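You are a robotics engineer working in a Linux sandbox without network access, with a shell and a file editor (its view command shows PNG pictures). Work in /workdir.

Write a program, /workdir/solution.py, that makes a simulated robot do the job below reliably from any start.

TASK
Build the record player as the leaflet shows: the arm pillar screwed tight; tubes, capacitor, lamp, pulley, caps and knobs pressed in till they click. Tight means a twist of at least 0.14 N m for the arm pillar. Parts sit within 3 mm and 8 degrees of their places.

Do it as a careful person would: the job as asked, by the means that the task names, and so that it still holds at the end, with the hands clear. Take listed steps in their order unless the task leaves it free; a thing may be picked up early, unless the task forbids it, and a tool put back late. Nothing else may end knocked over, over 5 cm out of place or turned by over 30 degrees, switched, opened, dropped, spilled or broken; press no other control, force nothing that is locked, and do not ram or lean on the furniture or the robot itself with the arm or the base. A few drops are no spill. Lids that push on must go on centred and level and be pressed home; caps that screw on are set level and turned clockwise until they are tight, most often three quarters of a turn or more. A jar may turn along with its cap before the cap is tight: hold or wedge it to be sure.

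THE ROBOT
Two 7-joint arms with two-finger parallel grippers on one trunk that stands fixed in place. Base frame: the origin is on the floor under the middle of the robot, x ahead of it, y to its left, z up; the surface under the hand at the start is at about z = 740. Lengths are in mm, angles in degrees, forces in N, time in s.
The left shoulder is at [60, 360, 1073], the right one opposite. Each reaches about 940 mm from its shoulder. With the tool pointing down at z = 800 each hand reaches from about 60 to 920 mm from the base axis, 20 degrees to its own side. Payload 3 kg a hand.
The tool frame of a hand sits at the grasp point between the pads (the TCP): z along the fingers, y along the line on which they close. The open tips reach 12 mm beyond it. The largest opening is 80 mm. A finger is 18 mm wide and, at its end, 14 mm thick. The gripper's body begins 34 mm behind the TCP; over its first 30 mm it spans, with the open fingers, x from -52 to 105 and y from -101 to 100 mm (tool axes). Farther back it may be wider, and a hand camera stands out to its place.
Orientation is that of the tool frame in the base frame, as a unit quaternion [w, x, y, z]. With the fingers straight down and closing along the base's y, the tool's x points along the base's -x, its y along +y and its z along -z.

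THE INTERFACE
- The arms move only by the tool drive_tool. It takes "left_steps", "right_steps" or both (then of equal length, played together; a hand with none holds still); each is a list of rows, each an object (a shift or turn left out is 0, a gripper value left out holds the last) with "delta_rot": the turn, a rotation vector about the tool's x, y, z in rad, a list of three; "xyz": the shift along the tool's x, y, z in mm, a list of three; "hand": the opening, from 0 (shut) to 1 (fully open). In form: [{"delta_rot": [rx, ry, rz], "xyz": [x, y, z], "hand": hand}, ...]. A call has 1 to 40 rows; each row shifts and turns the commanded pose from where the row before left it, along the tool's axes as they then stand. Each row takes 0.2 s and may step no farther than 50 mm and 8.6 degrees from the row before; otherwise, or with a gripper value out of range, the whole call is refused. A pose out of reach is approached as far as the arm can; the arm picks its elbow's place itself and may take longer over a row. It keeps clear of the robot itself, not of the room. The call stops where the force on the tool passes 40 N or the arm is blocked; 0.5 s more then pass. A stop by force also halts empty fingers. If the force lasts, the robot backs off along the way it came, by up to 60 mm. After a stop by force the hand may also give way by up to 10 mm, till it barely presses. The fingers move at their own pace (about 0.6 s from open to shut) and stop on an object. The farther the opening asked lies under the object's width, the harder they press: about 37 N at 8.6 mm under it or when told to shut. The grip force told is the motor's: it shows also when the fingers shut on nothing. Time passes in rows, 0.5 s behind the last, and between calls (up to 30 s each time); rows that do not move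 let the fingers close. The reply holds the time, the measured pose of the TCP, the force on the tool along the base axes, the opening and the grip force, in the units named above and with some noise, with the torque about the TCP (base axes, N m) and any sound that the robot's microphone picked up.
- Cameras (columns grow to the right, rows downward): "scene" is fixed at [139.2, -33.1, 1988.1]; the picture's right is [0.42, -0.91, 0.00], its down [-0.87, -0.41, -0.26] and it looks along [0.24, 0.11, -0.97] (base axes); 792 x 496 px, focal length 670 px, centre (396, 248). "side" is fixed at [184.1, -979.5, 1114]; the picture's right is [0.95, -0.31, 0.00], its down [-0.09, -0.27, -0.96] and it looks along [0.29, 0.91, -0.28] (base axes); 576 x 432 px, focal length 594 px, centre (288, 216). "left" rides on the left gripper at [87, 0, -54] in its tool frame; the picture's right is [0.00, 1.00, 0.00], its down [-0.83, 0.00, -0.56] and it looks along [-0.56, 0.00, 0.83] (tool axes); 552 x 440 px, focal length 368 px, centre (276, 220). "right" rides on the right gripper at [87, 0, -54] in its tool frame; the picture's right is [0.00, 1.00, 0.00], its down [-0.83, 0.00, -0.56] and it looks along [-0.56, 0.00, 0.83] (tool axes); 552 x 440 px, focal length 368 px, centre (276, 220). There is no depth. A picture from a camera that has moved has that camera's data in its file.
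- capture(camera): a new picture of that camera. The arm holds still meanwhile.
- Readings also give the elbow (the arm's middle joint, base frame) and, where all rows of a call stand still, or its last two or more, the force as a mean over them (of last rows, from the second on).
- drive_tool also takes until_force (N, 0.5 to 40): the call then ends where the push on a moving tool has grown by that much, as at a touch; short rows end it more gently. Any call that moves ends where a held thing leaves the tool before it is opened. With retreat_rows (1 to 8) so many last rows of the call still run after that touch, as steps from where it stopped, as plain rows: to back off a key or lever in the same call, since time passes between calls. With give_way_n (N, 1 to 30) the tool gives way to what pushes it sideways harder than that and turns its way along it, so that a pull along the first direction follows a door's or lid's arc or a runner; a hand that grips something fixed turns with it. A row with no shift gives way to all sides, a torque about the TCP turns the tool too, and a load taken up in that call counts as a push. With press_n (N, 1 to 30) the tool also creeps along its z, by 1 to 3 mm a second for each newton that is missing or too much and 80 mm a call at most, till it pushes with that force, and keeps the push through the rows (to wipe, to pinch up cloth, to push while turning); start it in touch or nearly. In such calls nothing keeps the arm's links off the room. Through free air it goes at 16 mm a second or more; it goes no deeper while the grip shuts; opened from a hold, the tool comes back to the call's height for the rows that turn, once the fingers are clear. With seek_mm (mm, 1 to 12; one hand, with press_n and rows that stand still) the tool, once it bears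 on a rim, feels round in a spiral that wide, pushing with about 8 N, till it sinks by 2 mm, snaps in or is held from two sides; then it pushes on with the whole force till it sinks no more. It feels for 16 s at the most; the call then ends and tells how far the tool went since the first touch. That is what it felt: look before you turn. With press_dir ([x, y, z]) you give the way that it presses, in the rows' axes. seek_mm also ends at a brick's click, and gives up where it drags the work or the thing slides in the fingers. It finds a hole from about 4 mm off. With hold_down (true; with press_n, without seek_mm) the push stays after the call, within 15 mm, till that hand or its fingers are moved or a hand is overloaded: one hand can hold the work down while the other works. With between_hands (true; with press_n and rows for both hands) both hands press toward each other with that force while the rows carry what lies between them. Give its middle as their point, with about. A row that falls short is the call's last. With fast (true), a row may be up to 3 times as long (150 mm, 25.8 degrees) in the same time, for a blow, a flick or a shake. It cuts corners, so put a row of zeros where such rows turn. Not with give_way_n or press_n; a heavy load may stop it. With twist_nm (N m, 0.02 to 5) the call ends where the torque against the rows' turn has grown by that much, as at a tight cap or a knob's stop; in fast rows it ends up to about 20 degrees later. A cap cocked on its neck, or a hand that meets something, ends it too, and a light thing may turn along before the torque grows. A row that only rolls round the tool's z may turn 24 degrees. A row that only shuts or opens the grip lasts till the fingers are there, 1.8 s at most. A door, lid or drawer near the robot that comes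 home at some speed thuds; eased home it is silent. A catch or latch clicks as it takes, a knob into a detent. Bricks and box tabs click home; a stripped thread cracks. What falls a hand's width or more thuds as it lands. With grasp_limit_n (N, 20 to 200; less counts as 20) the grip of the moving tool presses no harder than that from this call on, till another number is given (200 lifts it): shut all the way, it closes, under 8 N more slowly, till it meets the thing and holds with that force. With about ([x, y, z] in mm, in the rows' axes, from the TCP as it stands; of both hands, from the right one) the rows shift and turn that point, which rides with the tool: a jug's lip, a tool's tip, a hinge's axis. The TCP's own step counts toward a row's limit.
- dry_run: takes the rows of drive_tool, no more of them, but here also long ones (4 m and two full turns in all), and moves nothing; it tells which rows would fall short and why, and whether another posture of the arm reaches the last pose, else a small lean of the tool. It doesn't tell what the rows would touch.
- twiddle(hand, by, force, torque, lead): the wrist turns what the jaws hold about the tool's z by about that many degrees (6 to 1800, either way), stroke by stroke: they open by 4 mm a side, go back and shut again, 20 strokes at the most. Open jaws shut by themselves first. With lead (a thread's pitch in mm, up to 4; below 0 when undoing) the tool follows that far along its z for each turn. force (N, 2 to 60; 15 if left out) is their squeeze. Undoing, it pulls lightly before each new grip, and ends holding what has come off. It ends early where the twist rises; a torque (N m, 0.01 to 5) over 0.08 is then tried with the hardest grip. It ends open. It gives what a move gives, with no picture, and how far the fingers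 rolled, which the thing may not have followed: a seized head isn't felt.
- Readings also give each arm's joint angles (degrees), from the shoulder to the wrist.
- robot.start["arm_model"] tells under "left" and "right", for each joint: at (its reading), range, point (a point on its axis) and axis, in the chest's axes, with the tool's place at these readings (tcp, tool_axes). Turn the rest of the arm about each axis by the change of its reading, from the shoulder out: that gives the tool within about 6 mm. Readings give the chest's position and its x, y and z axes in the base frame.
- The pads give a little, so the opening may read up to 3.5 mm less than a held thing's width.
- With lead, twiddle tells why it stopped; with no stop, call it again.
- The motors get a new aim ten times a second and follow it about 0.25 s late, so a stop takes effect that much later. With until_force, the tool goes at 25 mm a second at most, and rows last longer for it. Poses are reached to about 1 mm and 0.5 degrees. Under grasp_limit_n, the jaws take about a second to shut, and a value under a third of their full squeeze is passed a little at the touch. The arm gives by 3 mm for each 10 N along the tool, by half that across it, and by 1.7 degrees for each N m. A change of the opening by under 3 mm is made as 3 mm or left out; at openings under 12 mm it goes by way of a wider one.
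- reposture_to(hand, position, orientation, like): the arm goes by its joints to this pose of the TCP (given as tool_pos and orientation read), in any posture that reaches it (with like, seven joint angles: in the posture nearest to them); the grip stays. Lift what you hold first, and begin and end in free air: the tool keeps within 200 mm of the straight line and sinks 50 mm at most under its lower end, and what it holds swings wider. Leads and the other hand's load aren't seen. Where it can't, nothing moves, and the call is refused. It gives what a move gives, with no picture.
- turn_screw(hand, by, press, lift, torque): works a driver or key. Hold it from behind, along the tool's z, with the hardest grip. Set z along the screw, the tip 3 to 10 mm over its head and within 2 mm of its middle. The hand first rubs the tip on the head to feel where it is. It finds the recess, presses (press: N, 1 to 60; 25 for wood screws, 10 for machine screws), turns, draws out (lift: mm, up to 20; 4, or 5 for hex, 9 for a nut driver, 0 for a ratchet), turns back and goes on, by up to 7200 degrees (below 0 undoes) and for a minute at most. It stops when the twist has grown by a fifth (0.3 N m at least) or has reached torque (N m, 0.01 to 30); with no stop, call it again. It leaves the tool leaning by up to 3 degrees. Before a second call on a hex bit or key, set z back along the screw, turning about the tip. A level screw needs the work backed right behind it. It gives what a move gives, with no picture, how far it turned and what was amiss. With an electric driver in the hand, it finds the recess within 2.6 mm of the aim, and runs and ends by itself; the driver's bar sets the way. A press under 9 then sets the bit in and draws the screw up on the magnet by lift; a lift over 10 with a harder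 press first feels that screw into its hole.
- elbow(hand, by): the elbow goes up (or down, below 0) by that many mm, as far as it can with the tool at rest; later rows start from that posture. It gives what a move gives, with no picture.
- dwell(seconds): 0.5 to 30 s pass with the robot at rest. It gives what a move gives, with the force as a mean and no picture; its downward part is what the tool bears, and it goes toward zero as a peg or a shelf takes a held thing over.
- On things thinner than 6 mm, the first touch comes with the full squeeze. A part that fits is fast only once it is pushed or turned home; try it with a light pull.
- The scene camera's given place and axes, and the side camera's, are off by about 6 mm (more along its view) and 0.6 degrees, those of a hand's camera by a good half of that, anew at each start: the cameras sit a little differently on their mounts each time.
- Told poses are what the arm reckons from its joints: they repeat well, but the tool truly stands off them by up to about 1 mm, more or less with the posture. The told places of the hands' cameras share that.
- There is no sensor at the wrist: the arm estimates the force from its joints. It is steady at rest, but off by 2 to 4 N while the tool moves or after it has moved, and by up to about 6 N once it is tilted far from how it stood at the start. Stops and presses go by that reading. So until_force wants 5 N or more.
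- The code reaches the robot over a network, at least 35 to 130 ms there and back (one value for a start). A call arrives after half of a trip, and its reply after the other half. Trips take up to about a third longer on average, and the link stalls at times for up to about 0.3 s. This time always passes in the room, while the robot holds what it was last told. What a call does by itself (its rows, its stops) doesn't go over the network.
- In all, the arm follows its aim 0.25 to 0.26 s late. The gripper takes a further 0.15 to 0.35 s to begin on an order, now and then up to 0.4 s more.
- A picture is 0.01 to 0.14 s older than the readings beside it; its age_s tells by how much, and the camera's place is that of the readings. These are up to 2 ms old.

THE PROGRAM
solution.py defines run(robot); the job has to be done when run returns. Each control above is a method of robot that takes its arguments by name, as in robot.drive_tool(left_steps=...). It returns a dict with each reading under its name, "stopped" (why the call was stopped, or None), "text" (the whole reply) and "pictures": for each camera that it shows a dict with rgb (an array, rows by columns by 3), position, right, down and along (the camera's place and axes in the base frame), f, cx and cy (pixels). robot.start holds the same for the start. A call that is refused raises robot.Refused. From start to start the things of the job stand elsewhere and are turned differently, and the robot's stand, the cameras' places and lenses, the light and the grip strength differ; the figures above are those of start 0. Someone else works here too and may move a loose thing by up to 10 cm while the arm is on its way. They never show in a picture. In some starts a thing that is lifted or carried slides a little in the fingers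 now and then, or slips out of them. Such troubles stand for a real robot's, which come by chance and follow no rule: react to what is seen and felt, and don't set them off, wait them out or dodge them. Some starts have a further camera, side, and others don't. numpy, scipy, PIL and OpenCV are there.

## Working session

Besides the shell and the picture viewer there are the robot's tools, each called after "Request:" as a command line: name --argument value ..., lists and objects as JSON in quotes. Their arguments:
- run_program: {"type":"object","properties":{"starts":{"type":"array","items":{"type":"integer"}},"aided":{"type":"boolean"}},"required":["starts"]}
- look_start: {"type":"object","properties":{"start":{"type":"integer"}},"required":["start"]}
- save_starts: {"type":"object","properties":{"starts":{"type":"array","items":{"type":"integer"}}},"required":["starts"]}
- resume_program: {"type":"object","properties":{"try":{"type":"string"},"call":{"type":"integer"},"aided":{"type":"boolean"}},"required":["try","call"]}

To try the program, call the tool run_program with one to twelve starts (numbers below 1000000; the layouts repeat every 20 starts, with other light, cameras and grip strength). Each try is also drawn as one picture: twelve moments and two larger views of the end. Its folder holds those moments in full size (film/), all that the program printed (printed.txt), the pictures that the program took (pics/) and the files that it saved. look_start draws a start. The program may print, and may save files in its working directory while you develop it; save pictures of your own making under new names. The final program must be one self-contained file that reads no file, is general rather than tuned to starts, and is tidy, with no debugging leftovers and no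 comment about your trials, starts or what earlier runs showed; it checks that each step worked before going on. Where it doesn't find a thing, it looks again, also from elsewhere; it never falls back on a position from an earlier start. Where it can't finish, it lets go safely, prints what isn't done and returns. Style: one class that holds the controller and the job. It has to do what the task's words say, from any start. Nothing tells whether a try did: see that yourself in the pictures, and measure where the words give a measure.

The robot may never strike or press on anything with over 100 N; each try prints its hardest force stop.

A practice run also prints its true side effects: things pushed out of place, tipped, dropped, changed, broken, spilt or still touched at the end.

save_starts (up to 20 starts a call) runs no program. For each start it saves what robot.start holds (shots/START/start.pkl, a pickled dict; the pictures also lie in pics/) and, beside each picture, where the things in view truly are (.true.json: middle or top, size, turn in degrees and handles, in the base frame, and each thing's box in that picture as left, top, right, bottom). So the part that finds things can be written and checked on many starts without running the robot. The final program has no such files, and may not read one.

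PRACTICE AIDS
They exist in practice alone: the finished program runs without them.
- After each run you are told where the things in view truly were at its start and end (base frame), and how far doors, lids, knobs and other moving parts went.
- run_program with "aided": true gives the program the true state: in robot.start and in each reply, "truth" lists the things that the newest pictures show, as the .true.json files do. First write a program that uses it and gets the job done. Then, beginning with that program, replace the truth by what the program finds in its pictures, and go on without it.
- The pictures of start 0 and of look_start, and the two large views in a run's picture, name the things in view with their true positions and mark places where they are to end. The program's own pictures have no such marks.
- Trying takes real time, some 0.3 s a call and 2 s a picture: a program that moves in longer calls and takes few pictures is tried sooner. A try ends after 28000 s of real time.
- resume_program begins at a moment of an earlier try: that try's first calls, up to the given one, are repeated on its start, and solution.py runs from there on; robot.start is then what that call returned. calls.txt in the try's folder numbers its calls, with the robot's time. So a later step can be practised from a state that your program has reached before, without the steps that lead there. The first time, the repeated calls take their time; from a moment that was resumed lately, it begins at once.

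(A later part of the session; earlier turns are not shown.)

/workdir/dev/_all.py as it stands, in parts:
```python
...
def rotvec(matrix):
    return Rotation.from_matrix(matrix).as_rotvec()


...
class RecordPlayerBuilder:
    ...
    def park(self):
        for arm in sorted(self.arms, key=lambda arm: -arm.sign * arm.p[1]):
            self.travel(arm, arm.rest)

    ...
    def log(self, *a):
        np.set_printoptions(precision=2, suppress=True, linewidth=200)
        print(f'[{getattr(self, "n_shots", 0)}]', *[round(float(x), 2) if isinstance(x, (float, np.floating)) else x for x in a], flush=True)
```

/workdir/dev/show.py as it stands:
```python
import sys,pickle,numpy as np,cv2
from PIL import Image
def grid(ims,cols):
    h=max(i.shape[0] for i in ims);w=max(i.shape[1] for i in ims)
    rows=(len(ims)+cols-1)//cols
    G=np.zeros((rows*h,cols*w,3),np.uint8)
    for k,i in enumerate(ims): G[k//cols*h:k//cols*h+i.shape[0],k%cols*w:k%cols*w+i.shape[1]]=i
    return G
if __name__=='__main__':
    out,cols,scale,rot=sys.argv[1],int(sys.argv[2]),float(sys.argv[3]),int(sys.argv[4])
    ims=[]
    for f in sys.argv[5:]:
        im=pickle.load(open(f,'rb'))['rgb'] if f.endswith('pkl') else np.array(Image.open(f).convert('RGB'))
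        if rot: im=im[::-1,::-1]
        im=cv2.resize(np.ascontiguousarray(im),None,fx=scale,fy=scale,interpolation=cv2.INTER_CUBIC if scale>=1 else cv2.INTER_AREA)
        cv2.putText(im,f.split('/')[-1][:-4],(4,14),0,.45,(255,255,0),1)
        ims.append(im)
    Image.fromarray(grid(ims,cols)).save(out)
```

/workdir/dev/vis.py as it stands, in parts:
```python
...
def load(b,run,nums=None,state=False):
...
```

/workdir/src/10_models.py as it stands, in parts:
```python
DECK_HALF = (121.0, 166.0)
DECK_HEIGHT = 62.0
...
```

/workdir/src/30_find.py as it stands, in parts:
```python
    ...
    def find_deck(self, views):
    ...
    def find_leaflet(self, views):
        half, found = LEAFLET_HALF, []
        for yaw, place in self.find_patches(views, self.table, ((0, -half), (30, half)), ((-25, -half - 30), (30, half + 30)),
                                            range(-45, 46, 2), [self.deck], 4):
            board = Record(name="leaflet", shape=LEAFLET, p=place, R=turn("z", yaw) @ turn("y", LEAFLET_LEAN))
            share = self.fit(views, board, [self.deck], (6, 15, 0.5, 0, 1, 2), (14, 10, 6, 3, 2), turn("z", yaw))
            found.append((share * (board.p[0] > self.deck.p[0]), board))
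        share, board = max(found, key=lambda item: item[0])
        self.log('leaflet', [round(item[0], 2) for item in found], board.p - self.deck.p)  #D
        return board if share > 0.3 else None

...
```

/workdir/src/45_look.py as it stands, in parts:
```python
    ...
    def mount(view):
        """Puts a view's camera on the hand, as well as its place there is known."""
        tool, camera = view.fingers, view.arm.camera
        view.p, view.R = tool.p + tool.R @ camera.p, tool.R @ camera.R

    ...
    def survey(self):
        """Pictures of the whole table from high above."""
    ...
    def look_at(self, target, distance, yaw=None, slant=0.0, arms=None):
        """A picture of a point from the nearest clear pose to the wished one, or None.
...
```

```bash
cd /workdir && cat src/40_arms.py src/45_look.py
```

```text
    # ------------------------------------------------------------------ the arms' geometry

    def read_arm(self, side, sign):
        model, chest = self.robot.start["arm_model"][side], np.array(self.robot.start["chest position"])
        axes = unit(np.array(model["axis"]))
        tool = Rotation.from_matrix(np.array(model["tool_axes"]).T).as_matrix()
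        return Record(side=side, sign=sign, zero=np.radians(model["at"]), limits=np.radians(model["range"]),
                      points=chest + model["point"], axes=axes, tcp=chest + model["tcp"], tool=tool, load=None)

    @staticmethod
    def forward(arm, q):
        """For rows of joint angles: the tool's places and axes, and the joints' points and axes."""
        R, shift = np.tile(np.eye(3), (len(q), 1, 1)), np.zeros((len(q), 3))
        points, axes = [], []
        for point, axis, angle in zip(arm.points, arm.axes, (q - arm.zero).T):
            points.append(R @ point + shift)
            axes.append(R @ axis)
            R = R @ spin(np.outer(angle, axis))
            shift = points[-1] - R @ point
        return R @ arm.tcp + shift, R @ arm.tool, np.stack(points, 1), np.stack(axes, 1)

    def inverse(self, arm, p, R, q, rounds=30):
        """Joint angles that give the tool's poses, found from q on with its swivel kept, and whether they do."""
        swivel = q[:, 2].copy()
        for left in range(rounds, -1, -1):
            tool_p, tool_R, points, axes = self.forward(arm, q)
            error = np.c_[(p - tool_p) / 300, rotvec(R @ tool_R.swapaxes(1, 2))]
            if left:
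                J = np.concatenate([np.cross(axes, tool_p[:, None] - points) / 300, axes], 2).swapaxes(1, 2)
                wish = np.zeros_like(q)
                wish[:, 2] = 0.4 * (swivel - q[:, 2]) * (left > 4)
                rest = error[..., None] - J @ wish[..., None]
                step = wish + (J.swapaxes(1, 2) @ np.linalg.solve(J @ J.swapaxes(1, 2) + 1e-3 * np.eye(6), rest))[..., 0]
                q = np.clip(q + step / np.maximum(1, np.abs(step).max(1, keepdims=True) / 0.4), *arm.limits.T)
        return q, np.linalg.norm(error, axis=1) < 0.003

    def postures(self, arm, p, R):
        """The easiest posture for each of the tool's poses, and what it costs (inf where there is none)."""
        swivels = (0.0, -0.6, 0.6)
        p, R = np.tile(p, (len(swivels), 1)), np.tile(R, (len(swivels), 1, 1))
        q = np.tile(NEAT_POSTURE, (len(p), 1))
        wrist = p - 200 * R[:, :, 2] - arm.points[0]
        q[:, 0] = np.arctan2(wrist[:, 1], wrist[:, 0]) * arm.axes[0, 2]
        _, tool, _, axes = self.forward(arm, q)
        rest = tool.swapaxes(1, 2) @ R
        roll = np.arctan2(rest[:, 1, 0] - rest[:, 0, 1], rest[:, 0, 0] + rest[:, 1, 1])
        middle = arm.limits[6].mean()
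        q[:, 6] = (roll * (axes[0, 6] @ tool[0, :, 2]) - middle + np.pi) % (2 * np.pi) - np.pi + middle
        q[:, 2] = np.repeat(swivels, len(p) // len(swivels))
        q, reached = self.inverse(arm, p, R, q)
        cost = np.where(reached, self.strain(arm, q), np.inf).reshape(len(swivels), -1)
        best, poses = cost.argmin(0), np.arange(cost.shape[1])
        return q.reshape(len(swivels), -1, 7)[best, poses], cost[best, poses]

    @staticmethod
    def strain(arm, q):
        """The cost of postures: joints near their limits, a straight wrist or elbow, a twisted arm."""
        spare = np.degrees(np.minimum(q - arm.limits[:, 0], arm.limits[:, 1] - q))
        spare[:, 3] = np.minimum(spare[:, 3], np.degrees(q[:, 3]) - 24)
        spare[:, 5] = np.minimum(spare[:, 5], np.degrees(q[:, 5]) - 10)
        cost = 2 * np.exp(-spare / 8).sum(1) + 0.5 * q[:, 2] ** 2 + 0.15 * q[:, 4] ** 2 + 0.02 * (q[:, 6] - arm.limits[6].mean()) ** 2
        return np.where(spare.min(1) > 4, cost, np.inf)

    # ------------------------------------------------------------------ keeping clear

    def distance(self, points, things, most=60.0):
        """The distance of points from the nearest of the things (below 0 inside), up to a limit."""
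        flat = points.reshape(-1, 3)
        nearest = np.full(len(flat), most)
        span_low, span_high = flat.min(0) - most, flat.max(0) + most
        for thing in things:
            low, high = self.bounds(thing.shape)
            middle, half = thing.p + thing.R @ (low + high) / 2, np.abs(thing.R) @ (high - low) / 2
            if (middle + half < span_low).any() or (middle - half > span_high).any():
                continue
            near = np.flatnonzero((np.abs(flat - middle) < half + most).all(1))
            x, y, z = ((flat[near] - thing.p) @ thing.R).T
            best = nearest[near]
            for s in thing.shape:
                gaps = [np.maximum(s.low[2] - z, z - s.high[2])]
                if s.round:
                    gaps.append(np.hypot(x - s.at[0], y - s.at[1]) - max(s.r0, s.r1))
                else:
                    gaps += [np.maximum(s.low[0] - x, x - s.high[0]), np.maximum(s.low[1] - y, y - s.high[1])]
                outside = np.sqrt(sum(np.maximum(gap, 0) ** 2 for gap in gaps))
                best = np.minimum(best, np.where(outside > 0, outside, np.max(gaps, 0)))
            nearest[near] = best
        return nearest.reshape(points.shape[:-1])

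    @staticmethod
    def skin(shape, step):
        """Points all over the surface of a shape."""
        points = []
        for s in shape:
            lines = [np.linspace(low, high, math.ceil((high - low) / step) + 1) for low, high in zip(s.low, s.high)]
            grid = np.stack(np.meshgrid(*lines), -1).reshape(-1, 3)
            grid = grid[((grid == s.low) | (grid == s.high)).any(1)]
            if s.round:
                out = grid[:, :2] - s.at
                grid[:, :2] = s.at + unit(out) * np.abs(out).max(1, keepdims=True)
            points.append(grid)
        return np.vstack(points)

    def arm_balls(self, arm, q):
        """The middles (posture, ball, xyz) and the radii of balls that enclose the arm, the hand's last."""
        p, R, points, axes = self.forward(arm, q)
        backward = {4: points[:, 3] - points[:, 4], 6: -R[:, :, 2]}
        for joint, way in backward.items():
            axes[:, joint] *= np.sign((axes[:, joint] * way).sum(1, keepdims=True))
        middles = [points[:, joint] + along * axes[:, axis] for joint, axis, along, _ in ARM_BALLS]
        return np.stack(middles + [p - 60 * R[:, :, 2]], 1), np.array([ball[3] for ball in ARM_BALLS] + [125.0])

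    def arm_gaps(self, arm, q, things, other_q=None):
        """How far the arm's links stay from everything, the other arm included, in each posture."""
        other = self.other(arm)
        middles, radii = self.arm_balls(arm, q)
        links = np.minimum(self.distance(middles[:, :-1], things + self.surroundings, 160.0), middles[:, :-1, 2] - self.table)
        links[:, :3] = np.minimum(links[:, :3], self.distance(middles[:, :3], self.columns, 160.0))
        others, other_radii = self.arm_balls(other, (other.rest if other_q is None else other_q)[None])
        apart = np.linalg.norm(middles[:, :, None] - others[0], axis=3) - other_radii - 30
        return np.minimum((links - radii[:-1]).min(1), (apart.min(2) - radii).min(1))

    def gaps(self, points, p, R, things, most=25.0):
        """How far points of the tool stay from the table and from the things, in each of its poses."""
        placed = p[:, None] + points @ R.swapaxes(1, 2)
        return placed[..., 2].min(1) - self.table, self.distance(placed, things + self.surroundings + self.columns, most).min(1)

    def other(self, arm):
        return next(other for other in self.arms if other is not arm)

    def path_gaps(self, arm, q, other_q):
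        """How far the whole arm, with its hand and load, stays from everything in each posture."""
        points = [self.skin(HAND + mirrored(arm.width, FINGERTIP + STEM), 16.0)]
        if arm.load:
            points.append(self.skin(arm.load.shape, 10.0) @ arm.load.R.T + arm.load.p)
        p, R = self.forward(arm, q)[:2]
        things = self.things()
        return np.min([*self.gaps(np.vstack(points), p, R, things, 60.0), self.arm_gaps(arm, q, things, other_q)], 0)

    # ------------------------------------------------------------------ moving

    def absorb(self, reply):
        for arm in self.arms:
            w, x, y, z = reply[f"{arm.side}_orientation"]
            arm.p, arm.R = np.array(reply[f"{arm.side}_tool_pos"], float), Rotation.from_quat([x, y, z, w]).as_matrix()
            arm.q, arm.width = np.radians(reply[f"{arm.side}_joint angles"]), reply[f"{arm.side}_grip_width"]
            arm.force = np.array(reply[f"{arm.side}_contact_force"])
        return reply

    def command(self, control, **arguments):
        try:
            return self.absorb(getattr(self.robot, control)(**arguments))
        except self.robot.Refused as refusal:
            raise Trouble(f"{control} was refused: {refusal}") from refusal

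    def drive(self, arm, rows, **stops):
        return self.command("drive_tool", **{f"{arm.side}_steps": rows}, **stops)

    def pause(self, arm, rows=1):
        return self.drive(arm, [{"xyz": [0, 0, 0]}] * rows)

    def glide(self, arm, p, R=None, step=30.0, **stops):
        """Moves the tool along a straight line; gives the reply."""
        rotation = np.zeros(3) if R is None else rotvec(arm.R.T @ R)
        count = max(1, math.ceil(np.linalg.norm(p - arm.p) / step), math.ceil(np.degrees(np.linalg.norm(rotation)) / 6))
        count = min(count, 40)
        rows = [{"xyz": ((p - arm.p) / count @ arm.R @ spin(rotation * row / count)).tolist(),
                 "delta_rot": (rotation / count).tolist()} for row in range(count)]
        return self.drive(arm, rows, **stops)

    def move(self, arm, p, R=None, **stops):
        """Moves the tool straight through free air."""
        if self.glide(arm, p, R, **stops)["stopped"]:
            raise Trouble("the hand met something on its way")

    def aim(self, arm, p, R, **stops):
        """Brings the tool to a pose as exactly as it goes."""
        for attempt in range(4):
            if np.linalg.norm(p - arm.p) < 0.25 and np.degrees(np.linalg.norm(rotvec(arm.R.T @ R))) < 0.25:
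                break
            self.move(arm, p, R, **({} if attempt else stops))
            self.pause(arm, 2)

    def set_opening(self, arm, opening, **limits):
        self.drive(arm, [{"hand": float(np.clip(opening / 80, 0, 1))}], **limits)

    def raised(self, arm, q, height):
        """The posture in which the tool stands higher up, drawn in as far as it has to be."""
        p, R = self.forward(arm, q[None])[:2]
        inward = unit((arm.points[0] - p[0]) * [1, 1, 0])
        targets = np.r_[p[0, :2], max(p[0, 2], height)] + np.outer([0, 40, 90], inward)
        found, reached = self.inverse(arm, targets, np.tile(R, (3, 1, 1)), np.tile(q, (3, 1)))
        return found[reached][0] if reached.any() else q

    def travel(self, arm, goal):
        """Brings the arm into a posture by the first route that keeps well clear of everything."""
        other = self.other(arm)
        if goal is not arm.rest and np.abs(other.q - other.rest).max() > 0.1:
            self.travel(other, other.rest)
        best_margin, best = -np.inf, None
        for route in self.routes(arm, arm.q, goal):
            legs = [np.linspace(a, b, 2 + int(np.abs(b - a).max() / 0.05)) for a, b in zip(route, route[1:])]
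            path = np.vstack(legs)
            gaps, p = self.path_gaps(arm, path, other.q), self.forward(arm, path)[0]
            near_ends = [gaps[end] - 3 + 0.1 * np.linalg.norm(p - p[end], axis=1) for end in (0, -1)]
            margin = (gaps - np.minimum(np.min(near_ends, 0), 45.0)).min()
            if margin > best_margin:
                best_margin, best, least = margin, route, gaps.min()
            if margin > 0:
                break
        if best_margin < 0 and least < 10:
            raise Trouble("there is no clear way for the arm")
        for a, b in zip(best, best[1:]):
            for q in np.linspace(a, b, 2 + int(np.abs(b - a).max() / 1.2))[1:]:
                self.reposture(arm, q)

    def routes(self, arm, start, goal):
        yield [start, goal]
        for height in self.table + np.array([230.0, 340.0]):
            up, over = self.raised(arm, start, height), self.raised(arm, goal, height)
            yield from ([start, up, goal], [start, over, goal], [start, up, over, goal])
        for roll in (up[6], over[6]):
            yield [start, up, np.r_[arm.rest[:6], roll], over, goal]

    def reposture(self, arm, q):
        if np.abs(q - arm.q).max() > 0.01:
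            p, R = self.forward(arm, q[None])[:2]
            x, y, z, w = Rotation.from_matrix(R[0]).as_quat().tolist()
            reply = self.command("reposture_to", hand=arm.side, position=p[0].tolist(), orientation=[w, x, y, z],
                                 like=np.degrees(q).tolist())
            if reply["stopped"]:
                raise Trouble(f"the arm was stopped on its way: {reply['stopped']}")

    def park(self):
        for arm in sorted(self.arms, key=lambda arm: -arm.sign * arm.p[1]):
            self.travel(arm, arm.rest)

    # ------------------------------------------------------------------ looking

    def read_camera(self, arm):
        """Where the hand's camera is said to sit in the tool's frame."""
        picture = self.robot.start["pictures"][arm.side]
        axes = Rotation.from_matrix(np.array([picture["right"], picture["down"], picture["along"]]).T).as_matrix()
        return Record(p=(picture["position"] - arm.p) @ arm.R, R=arm.R.T @ axes)

    def look(self, arm):
        """Takes a picture with the arm's camera."""
        picture = self.robot.capture(camera=arm.side)["pictures"][arm.side]
        self.keep(arm, picture)  #D
        return self.view_of(arm, picture)

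    def view_of(self, arm, picture):
        rgb = picture["rgb"].astype(np.float32)
        view = Record(arm=arm, rgb=rgb, log=np.log(rgb + 8), smooth=cv2.GaussianBlur(rgb, (0, 0), 1.5) + 8,
                      f=picture["f"], centre=np.array([picture["cx"], picture["cy"]]) - 0.5,
                      fingers=Record(shape=mirrored(arm.width, FINGER_SEEN), p=arm.p, R=arm.R))
        self.mount(view)
        return view

    @staticmethod
    def mount(view):
        """Puts a view's camera on the hand, as well as its place there is known."""
        tool, camera = view.fingers, view.arm.camera
        view.p, view.R = tool.p + tool.R @ camera.p, tool.R @ camera.R

    def look_from(self, arm, q):
        self.travel(arm, q)
        self.pause(arm, 2)
        return self.look(arm)

    def survey(self):
        """Pictures of the whole table from high above."""
        views = []
        for arm in self.arms:
            for x, y, tilt, yaw in ((420, 470, 32, 0), (570, 470, 12, 0), (540, 150, 12, -15), (420, 150, 32, -15)):
                R = turn("z", yaw * arm.sign) @ turn("y", tilt) @ TOOL_DOWN
                p = np.array([x, y * arm.sign, self.table + 410]) - R @ arm.camera.p
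                views.append(self.look_from(arm, self.postures(arm, p[None], R[None])[0][0]))
        return views

    def look_at(self, target, distance, yaw=None, slant=0.0, arms=None):
        """A picture of a point from the nearest clear pose to the wished one, or None.

        yaw is the heading of the camera's view, slant how far it looks ahead instead of straight down.
        """
        grid = np.stack(np.meshgrid(np.arange(-180, 180, 20.0), [-10, 0, 12, 24, 34], [1, 1.3]), -1).reshape(-1, 3)
        R = turn("z", grid[:, :1]) @ turn("y", 34 - grid[:, 1:2]) @ TOOL_DOWN
        wish = np.abs(grid[:, 1] - slant) / 20 + 3 * (grid[:, 2] - 1)
        if yaw is not None:
            wish += np.abs((grid[:, 0] - yaw + 180) % 360 - 180) / 25
        found = []
        for arm in arms or self.arms:
            p = target - R @ arm.camera.p - distance * grid[:, 2:] * (R @ arm.camera.R[:, 2])
            q, cost = self.postures(arm, p, R)
            cost += wish + np.linalg.norm(p - arm.p, axis=1) / 2000
            found += [(cost[k], arm, q[k]) for k in np.flatnonzero(np.isfinite(cost))]
        for _, arm, q in sorted(found, key=lambda item: item[0]):
            eye = self.forward(arm, q[None])[0] + self.forward(arm, q[None])[1] @ arm.camera.p
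            sight = np.linspace(eye[0], target, 20)[:-2]
            if self.path_gaps(arm, q[None], self.other(arm).rest)[0] > 25 and self.distance(sight, self.things()[:2]).min() > 5:
                return self.look_from(arm, q)
        return None

    def calibrate(self):
        """Finds how both cameras truly sit, and with that the chassis, from views of it all round."""
        places = []
        for arm in self.arms:
            views = [self.look_at(self.deck.p + self.deck.R @ [20, 20 * arm.sign, 0], distance, yaw, slant, [arm])
                     for yaw, slant, distance in ((0, 0, 270), (80, 34, 250), (-80, 34, 250), (-130 * arm.sign, 0, 230), (0, 34, 220))]
            places += self.adjust_camera(arm, [view for view in views if view])
        self.deck.p = np.mean([deck.p for deck in places], 0)
        self.deck.R = Rotation.from_matrix([deck.R for deck in places]).mean().as_matrix()
        self.deck.R = turn("z", np.degrees(rotvec(self.deck.R)[2]))
        self.table = self.deck.p[2] - DECK_HEIGHT

    def adjust_camera(self, arm, views):
        """Sets the camera so that the chassis is level and alike in all views and the pads are in their place."""
        sights = []
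        for view in views:
            deck = copy(self.deck)
            self.fit([view], deck, [], (4, 4, 4, 1, 1, 1), (16, 12, 8, 6))
            if self.fit([view], deck, [], (4, 4, 4, 1, 1, 1), (4, 3, 2, 1.5)) > 0.6:
                sights.append((view, (deck.p - view.p) @ view.R, view.R.T @ deck.R))
        if len(sights) < 3:
            raise Trouble("the chassis doesn't show well enough to set the camera by")
        told = arm.camera

        def misfit(x, pads):
            arm.camera = camera = Record(p=told.p + x[:3], R=told.R @ spin(np.radians(x[3:6])))
            errors = [x[:3] / 3, x[3:6] / 0.5]
            if pads:
                errors += [(camera.p + camera.R @ pads.p) / 0.15, [np.degrees(rotvec(camera.R @ pads.R)[2]) / 0.07]]
            for view, p, R in sights:
                self.mount(view)
                errors += [(view.p + view.R @ p - self.deck.p - x[6:9]) / 0.5,
                           (np.degrees(rotvec(view.R @ R @ self.deck.R.T)) - x[9] * UP) / 0.1]
            return np.concatenate(errors)

        pads = None
        for _ in range(2):
            misfit(least_squares(misfit, np.zeros(10), loss="soft_l1", args=[pads]).x, pads)
            pads = pads or self.find_pads([view for view, _, _ in sights])
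        return [Record(p=view.p + view.R @ p, R=view.R @ R) for view, p, R in sights]

    def find_pads(self, views):
        """The tool's pose in the camera's frame, by the outer edges of the pads, which all the views share."""
        view, tool = copy(views[0]), views[0].fingers
        view.rgb = np.mean([view.rgb for view in views], 0)
        view.smooth = np.mean([view.smooth for view in views], 0)
        low, high = self.bounds(tool.shape[:2])
        pads = Record(shape=[box(*zip(low, high), BLACK)], p=tool.p, R=tool.R)
        gap = box(*zip(low + [-1, 8, -1], high + [1, -8, 1]), GREY)
        for reach in (14, 12, 9, 6, 4, 3, 2, 1.5):
            view.fingers = Record(shape=[gap] + tool.shape[4:], p=pads.p, R=pads.R)
            self.fit([view], pads, [], (1, 1, 1, 0, 0, 0.3), (reach,), tool.R)
        self.log('pads', (pads.p - tool.p) @ tool.R, np.degrees(rotvec(tool.R.T @ pads.R))[2])  #D
        return Record(p=(pads.p - view.p) @ view.R, R=view.R.T @ pads.R)
```

```bash
cd /workdir && cat dev/build.py dev/hooks.py dev/vis.py dev/e5.py dev/findtest.py
```

```text
"""build.py [final | EXPERIMENT.py]: writes solution.py"""
import sys,glob,re
def source(mode=None):
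    fs=sorted(glob.glob('/workdir/src/*.py'))
    body=''.join(open(f).read() for f in fs if not f.endswith('99_run.py'))
    tail=''.join(open(f).read() for f in fs if f.endswith('99_run.py'))
    if mode=='final':
        return ''.join(l for l in (body+tail).splitlines(True) if not l.rstrip().endswith('#D'))
    return body+open('/workdir/dev/hooks.py').read()+(tail if not mode else '\n\n'+open(mode).read())
if __name__=='__main__':
    s=source(sys.argv[1] if len(sys.argv)>1 else None); compile(s,'solution.py','exec'); open('/workdir/solution.py','w').write(s); print(len(s.splitlines()),'lines')

    def keep(self, arm, picture, tag=''):
        import pickle, inspect
        self.n_shots = getattr(self, 'n_shots', 0) + 1
        names = [f.function for f in inspect.stack()[2:6]]
        tag = tag or '_'.join([n for n in names if n not in ('look_from', 'look', '<listcomp>')][:2])
        pack = lambda t: t and dict(name=t.name, p=t.p.copy(), R=t.R.copy())
        d = dict(picture, cam=arm.side, width=arm.width, camera=dict(vars(arm.camera)), tool=(arm.p, arm.R), q=arm.q, table=self.table,
                 load=pack(arm.load), things=[pack(t) for t in self.things()], tag=tag)
        pickle.dump(d, open(f'shot_{self.n_shots:03d}_{tag}.pkl', 'wb'))
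        if self.n_shots == 1:
            pickle.dump({k: v for k, v in self.robot.start.items()}, open('start.pkl', 'wb'))

    def log(self, *a):
        np.set_printoptions(precision=2, suppress=True, linewidth=200)
        print(f'[{getattr(self, "n_shots", 0)}]', *[round(float(x), 2) if isinstance(x, (float, np.floating)) else x for x in a], flush=True)
import sys,glob,pickle,time,os
os.environ['OMP_NUM_THREADS']='1'; os.environ['OPENBLAS_NUM_THREADS']='1'
sys.path.insert(0,'/workdir/dev')
from PIL import Image
from show import grid
import build
_s=build.source(); exec(compile(_s,'/workdir/dev/_all.py','exec')); open('/workdir/dev/_all.py','w').write(_s)
np.set_printoptions(precision=2,suppress=True,linewidth=170)
TN={'output transformer':'transformer','platter bearing':'bearing','motor pulley':'pulley','amplifier tube':'tube','pilot lamp':'lamp'}
def shape_of(n): return DECK if n=='chassis' else LEAFLET if n=='leaflet' else KINDS[n].shape
def unpack(t): return t and Record(name=t['name'],p=t['p'].copy(),R=t['R'].copy(),shape=shape_of(t['name']))
def builder(run):
    f=run+'/start.pkl' if os.path.exists(run+'/start.pkl') else run
    return RecordPlayerBuilder(Record(start=pickle.load(open(f,'rb')),Refused=KeyError))
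def load(b,run,nums=None,state=False):
    out=[]
    for f in sorted(glob.glob(run+'/shot_*.pkl')):
        n=int(os.path.basename(f).split('_')[1])
        if nums is not None and n not in nums: continue
        d=pickle.load(open(f,'rb')); arm=b.arms[d['cam']=='right']; arm.width=d['width']; arm.p,arm.R=d['tool']; arm.q=d['q']
        if state:
            arm.camera=Record(**d['camera']); b.table=d['table']; T=[unpack(t) for t in d['things']]
            b.deck=([t for t in T if t.name=='chassis']+[None])[0]; b.leaflet=([t for t in T if t.name=='leaflet']+[None])[0]
            b.loose=[t for t in T if t.name in KINDS]; arm.load=unpack(d['load'])
        w=b.view_of(arm,d); w.tag=d['tag']; w.n=n; w.d=d; out.append(w)
    return out
def draw(b,w,things,others=[],s=2,crop=None,gamma=1):
    im=cv2.resize((255*(w.rgb/255)**gamma).astype('u1'),None,fx=s,fy=s,interpolation=cv2.INTER_CUBIC)
    allp=[]
    for t in things:
        e=b.edges(w,t,[o for o in things+others+[w.fingers] if o is not t])
        if not len(e.pixels): continue
        off,st=b.match(w,e,2); allp.append(e.pixels)
        for p,o,k in zip(e.pixels,off,st):
            cv2.circle(im,tuple(np.round(((p+.5)*s-.5)*16).astype(int)),14,(0,255,0) if abs(o)<1 and k>.08 else (255,0,0),-1,cv2.LINE_AA,4)
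    if crop and allp:
        c=(np.vstack(allp).min(0)+np.vstack(allp).max(0))/2*s
        im=cv2.getRectSubPix(im,(crop,crop),(float(round(c[0])),float(round(c[1]))))
    return im
def save(ims,cols,name='a'): Image.fromarray(grid(ims,cols)).save(f'/workdir/view/{name}.png')
def adjust(b,x,prior,model,n_views,reaches=(4,3,2,2,1.5),verbose=True):
    """model(x,k)->(view,thing,others); x refined by edge matches"""
    x=np.array(x,float); x0=x.copy(); prior=np.array(prior,float)
    for reach in reaches:
        Js,rs,ws=[],[],[]
        for k in range(n_views):
            w,t,o=model(x,k); e=b.edges(w,t,o)
            if not len(e.pixels): continue
            off,st=b.match(w,e,reach)
            eye=(w.p-t.p)@t.R; lo,hi=b.bounds(t.shape); step=3*np.linalg.norm(eye-(lo+hi)/2)/w.f
            n0=len(b.outline(t.shape,eye,step)[0])
            J=np.zeros((len(off),len(x)))
            for i in np.flatnonzero(prior>0):
                for h in(1e-4,-1e-4):
                    y=x.copy(); y[i]+=h; w2,t2,_=model(y,k)
                    if t2.shape is t.shape and (t2.p==t.p).all() and (t2.R==t.R).all() and (w2.p==w.p).all() and (w2.R==w.R).all(): break
                    L=b.outline(t2.shape,(w2.p-t2.p)@t2.R,step)[0]
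                    if len(L)==n0:
                        J[:,i]=((b.project(w2,L[e.index]@t2.R.T+t2.p)-e.pixels)*e.normals).sum(1)/h; break
            Js.append(J*prior); rs.append(off); ws.append(np.clip((st-.05)/.25,0,1))
        J=np.vstack(Js); r=np.concatenate(rs); tr=np.concatenate(ws); d=np.zeros(len(x)); tot=np.where(prior>0,(x-x0)/np.maximum(prior,1e-9),0)
        for width in reach*np.array([1,.6,.4,.3,.3]):
            wt=tr/(1+((r-J@d)/width)**2)**2
            H=J.T@(J*wt[:,None])+np.eye(len(x)); d=np.linalg.solve(H,J.T@(wt*r)-tot)
        x+=d*prior
        res=r-J@d
    if verbose: print('n',len(r),'rms',np.sqrt((wt*res**2).sum()/wt.sum()),'inl',np.mean((np.abs(res)<1)&(tr>0)))
    return x,np.sqrt(np.diag(np.linalg.inv(H)))*prior

def prepared(r):
    """builder with deck, calibration and leaflet from an e5-type run; cached"""
    b=builder(r); W=load(b,r,range(1,9)); c=r+'/cal.pkl'
    if not os.path.exists(c):
        b.deck=b.find_deck(W); C=iter(load(b,r,range(9,19))); b.look_at=lambda *a,**k: next(C)
        b.log=lambda *a: None; b.calibrate(); del b.log
        for w in W: b.mount(w)
        b.leaflet=b.find_leaflet(W)
        pickle.dump((b.deck,b.leaflet,[a.camera for a in b.arms],b.table),open(c,'wb'))
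    b.deck,b.leaflet,cams,b.table=pickle.load(open(c,'rb')); b.deck.shape=DECK
    for a,k in zip(b.arms,cams): a.camera=k
    for w in W: b.mount(w)
    return b,W
def run(robot):
    import time,pickle
    t=time.time()
    b=RecordPlayerBuilder(robot)
    b.park()
    views=b.survey()
    b.deck=b.find_deck(views); b.leaflet=b.find_leaflet(views)
    cal=b.calibrate()
    for v in views: b.correct(v)
    b.log('deck',b.deck.p,np.degrees(rotvec(b.deck.R))[2],len(cal),[np.r_[a.camera.error[:3],np.degrees(a.camera.error[3:])] for a in b.arms],round(time.time()-t))
    for arm in b.arms:
        b.look_at(b.deck.p+[-40,60,0],200,0,10,[arm])
        for w in (50,25):
            b.set_opening(arm,w); b.pause(arm,2); b.look(arm)
    pickle.dump(robot.capture(camera='scene').get('truth'),open('truth.pkl','wb'))
from vis import *
for s in sys.argv[1:]:
    t0=time.time(); r=glob.glob(f'runs/00[89]_start{s}')[0]; b,W=prepared(r); T=pickle.load(open(r+'/truth.pkl','rb'))
    for w in W: b.balance(w,b.things())
    known=b.things(); out=[]; low=[]
    for n in KINDS:
        c=b.candidates(W,n,[b.usual_pose(n)],known); want=2 if n in('tube','control knob') else 1
        tr=[t for t in T if TN.get(t['name'],t['name'])==n]; txt=n+':'; bad=False; last=0
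        for p in c:
            if b.overlap(p,b.things()): continue
            if want:
                b.loose.append(p); want-=1
                lo,hi=b.bounds(p.shape); ctr=p.p+p.R@((lo+hi)/2)
                e=min([np.linalg.norm(ctr[:2]-t['centre'][:2]) for t in tr] or [-1])
                txt+=' %.2f(e%.0f)'%(p.sure,e); bad|=p.sure<.5 or (e>2.5 and 'knob' not in n); last=p.sure
            else: txt+=' next %.2f'%p.sure; bad|=p.sure>last-.15; break
        if bad or want: out.append(txt+(' MISSING' if want else ''))
    print(s,'; '.join(out),round(time.time()-t0),'s',flush=True)
    pickle.dump(b.loose,open(r+'/loose.pkl','wb'))
    save([draw(b,w,b.things(),s=1) for w in W],4,f'f{s}')
```

```bash
cd /workdir && cat > dev/t.py <<'E'
from vis import *
import json
im=np.full((800,1500,3),255,'u1')
P=[]
for s in range(20):
    f=sorted(glob.glob(f'shots/{s}/**/*scene*.true.json',recursive=True))
    T={}
    for g in glob.glob(f'shots/{s}/**/*.true.json',recursive=True):
        d=json.load(open(g))
        d=d if isinstance(d,list) else d.get('things',d)
        for t in d: T[(t['name'],tuple(np.round(t.get('centre',t.get('middle',[0,0,0])))))]=t
    if s==0: print(list(T.values())[0])
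    P.append(T)
    print(s,len(T),end='; ')
pickle.dump(P,open('dev/truths.pkl','wb'))
E
python dev/t.py; ls shots/0 shots/0/pics; ls runs | tail -30
```

```text
{'name': 'idler wheel', 'centre': [317.0, 572.0, 745.0], 'size': [41.0, 41.0, 11.0], 'yaw': -54.0, 'tilt': 0, 'foot_top_z': [740.0, 751.0]}
0 16; 1 16; 2 16; 3 16; 4 16; 5 16; 6 16; 7 16; 8 16; 9 16; 10 16; 11 16; 12 16; 13 16; 14 16; 15 16; 16 16; 17 16; 18 16; 19 16; shots/0:
pics
start.pkl

shots/0/pics:
000_left.json
000_left.png
000_left.true.json
000_right.json
000_right.png
000_right.true.json
000_scene.json
000_scene.png
000_scene.true.json
000_side.json
000_side.png
000_side.true.json
002_start0
003_start0
004_start0
005_start0
006_start0
006_start1
006_start2
006_start3
006_start4
006_start5
006_start6
006_start7
006_start8
006_start9
007_start0
008_start0
008_start1
008_start10
008_start2
008_start3
008_start4
008_start5
008_start6
008_start7
008_start8
008_start9
```

```bash
cd /workdir && cat > dev/t.py <<'E'
from vis import *
P=pickle.load(open('dev/truths.pkl','rb'))
for s in range(20):
    pts=np.array([t['centre'] for t in P[s].values()])
    print(s,'x',pts[:,0].min(),pts[:,0].max(),'y',pts[:,1].min(),pts[:,1].max())
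print({t['name']:t['size'] for t in P[0].values()})
E
python dev/t.py
```

```text
0 x 306.0 645.0 y -425.0 572.0
1 x 391.0 763.0 y -554.0 452.0
2 x 351.0 834.0 y -329.0 614.0
3 x 301.0 682.0 y -480.0 468.0
4 x 449.0 847.0 y -482.0 499.0
5 x 373.0 690.0 y -387.0 533.0
6 x 321.0 778.0 y -436.0 515.0
7 x 256.0 632.0 y -503.0 422.0
8 x 346.0 839.0 y -513.0 514.0
9 x 460.0 864.0 y -492.0 408.0
10 x 475.0 859.0 y -532.0 441.0
11 x 472.0 844.0 y -410.0 574.0
12 x 371.0 762.0 y -537.0 370.0
13 x 448.0 801.0 y -480.0 465.0
14 x 466.0 838.0 y -610.0 372.0
15 x 366.0 701.0 y -502.0 436.0
16 x 371.0 809.0 y -638.0 332.0
17 x 386.0 764.0 y -394.0 520.0
18 x 335.0 724.0 y -608.0 342.0
19 x 370.0 767.0 y -395.0 414.0
{'idler wheel': [41.0, 41.0, 11.0], 'platter bearing': [22.0, 22.0, 21.0], 'platter': [175.0, 175.0, 40.0], 'output transformer': [40.0, 34.0, 40.0], 'arm rest': [26.0, 14.0, 44.0], 'tone arm': [24.0, 218.0, 26.0], 'counterweight': [24.0, 24.0, 15.0], 'motor pulley': [16.0, 16.0, 18.0], 'spindle cap': [32.0, 32.0, 16.0], 'amplifier tube': [31.0, 31.0, 73.0], 'capacitor': [32.0, 32.0, 57.0], 'pilot lamp': [18.0, 18.0, 24.0], 'arm pillar': [27.0, 27.0, 60.0], 'pivot cap': [22.0, 22.0, 17.0], 'control knob': [23.0, 23.0, 18.0]}
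```

View /workdir/start0/pics/000_scene.png

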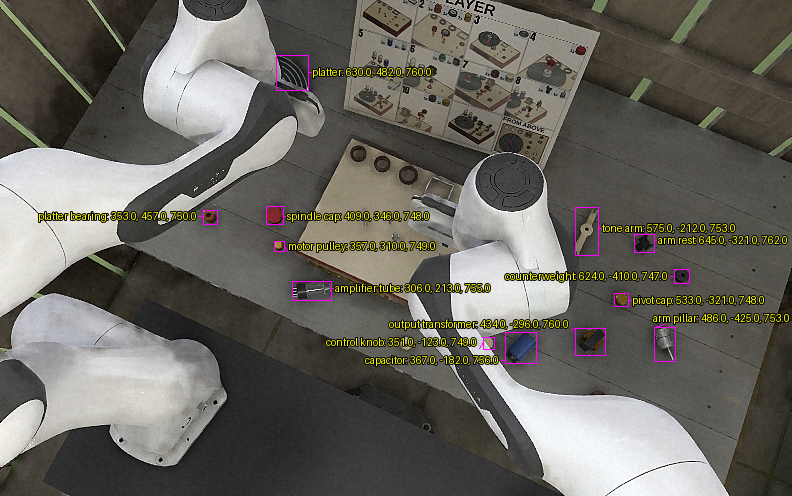

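```bash
cd /workdir && python - <<'E'
import re
p='src/30_find.py'; s=open(p).read()
s=s.replace("""            found.append((share * (board.p[0] > self.deck.p[0]), board))
""","""            back, aside, _ = (board.p - self.deck.p) @ self.deck.R
            found.append((share * (DECK_HALF[0] < back < 400 and abs(aside) < 300), board))
""")
open(p,'w').write(s)
p='src/45_look.py'; s=open(p).read()
s=s.replace('''    def calibrate(self):
''','''    def scan(self, yaw=0.0, slant=0.0):
        """Pictures of the table all round the chassis, near enough to tell the parts apart."""
        spots = [(170, 490), (0, 490), (-170, 490), (-170, 260), (0, 260), (170, 260), (170, 80), (-190, 80)]
        views = [self.look_at(self.deck.p + self.deck.R @ [x, y * arm.sign, -DECK_HEIGHT], 280, yaw * arm.sign, slant, [arm])
                 for arm in self.arms for x, y in spots]
        return [view for view in views if view]

    def calibrate(self):
''')
open(p,'w').write(s)
E
cat > dev/e5.py <<'E'
def run(robot):
    import time,pickle
    t=time.time()
    b=RecordPlayerBuilder(robot)
    b.park()
    views=b.survey()
    b.deck=b.find_deck(views); b.leaflet=b.find_leaflet(views)
    b.calibrate()
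    for v in views: b.mount(v)
    b.leaflet=b.find_leaflet(views)
    n=b.n_shots
    views=b.scan()
    b.log('deck',b.deck.p,np.degrees(rotvec(b.deck.R))[2],n,len(views),round(time.time()-t))
    b.park()
    pickle.dump(robot.capture(camera='scene').get('truth'),open('truth.pkl','wb'))
E
sed -i "/self.log('pads'/d" src/45_look.py; python dev/build.py dev/e5.py
```

```text
988 lines
```

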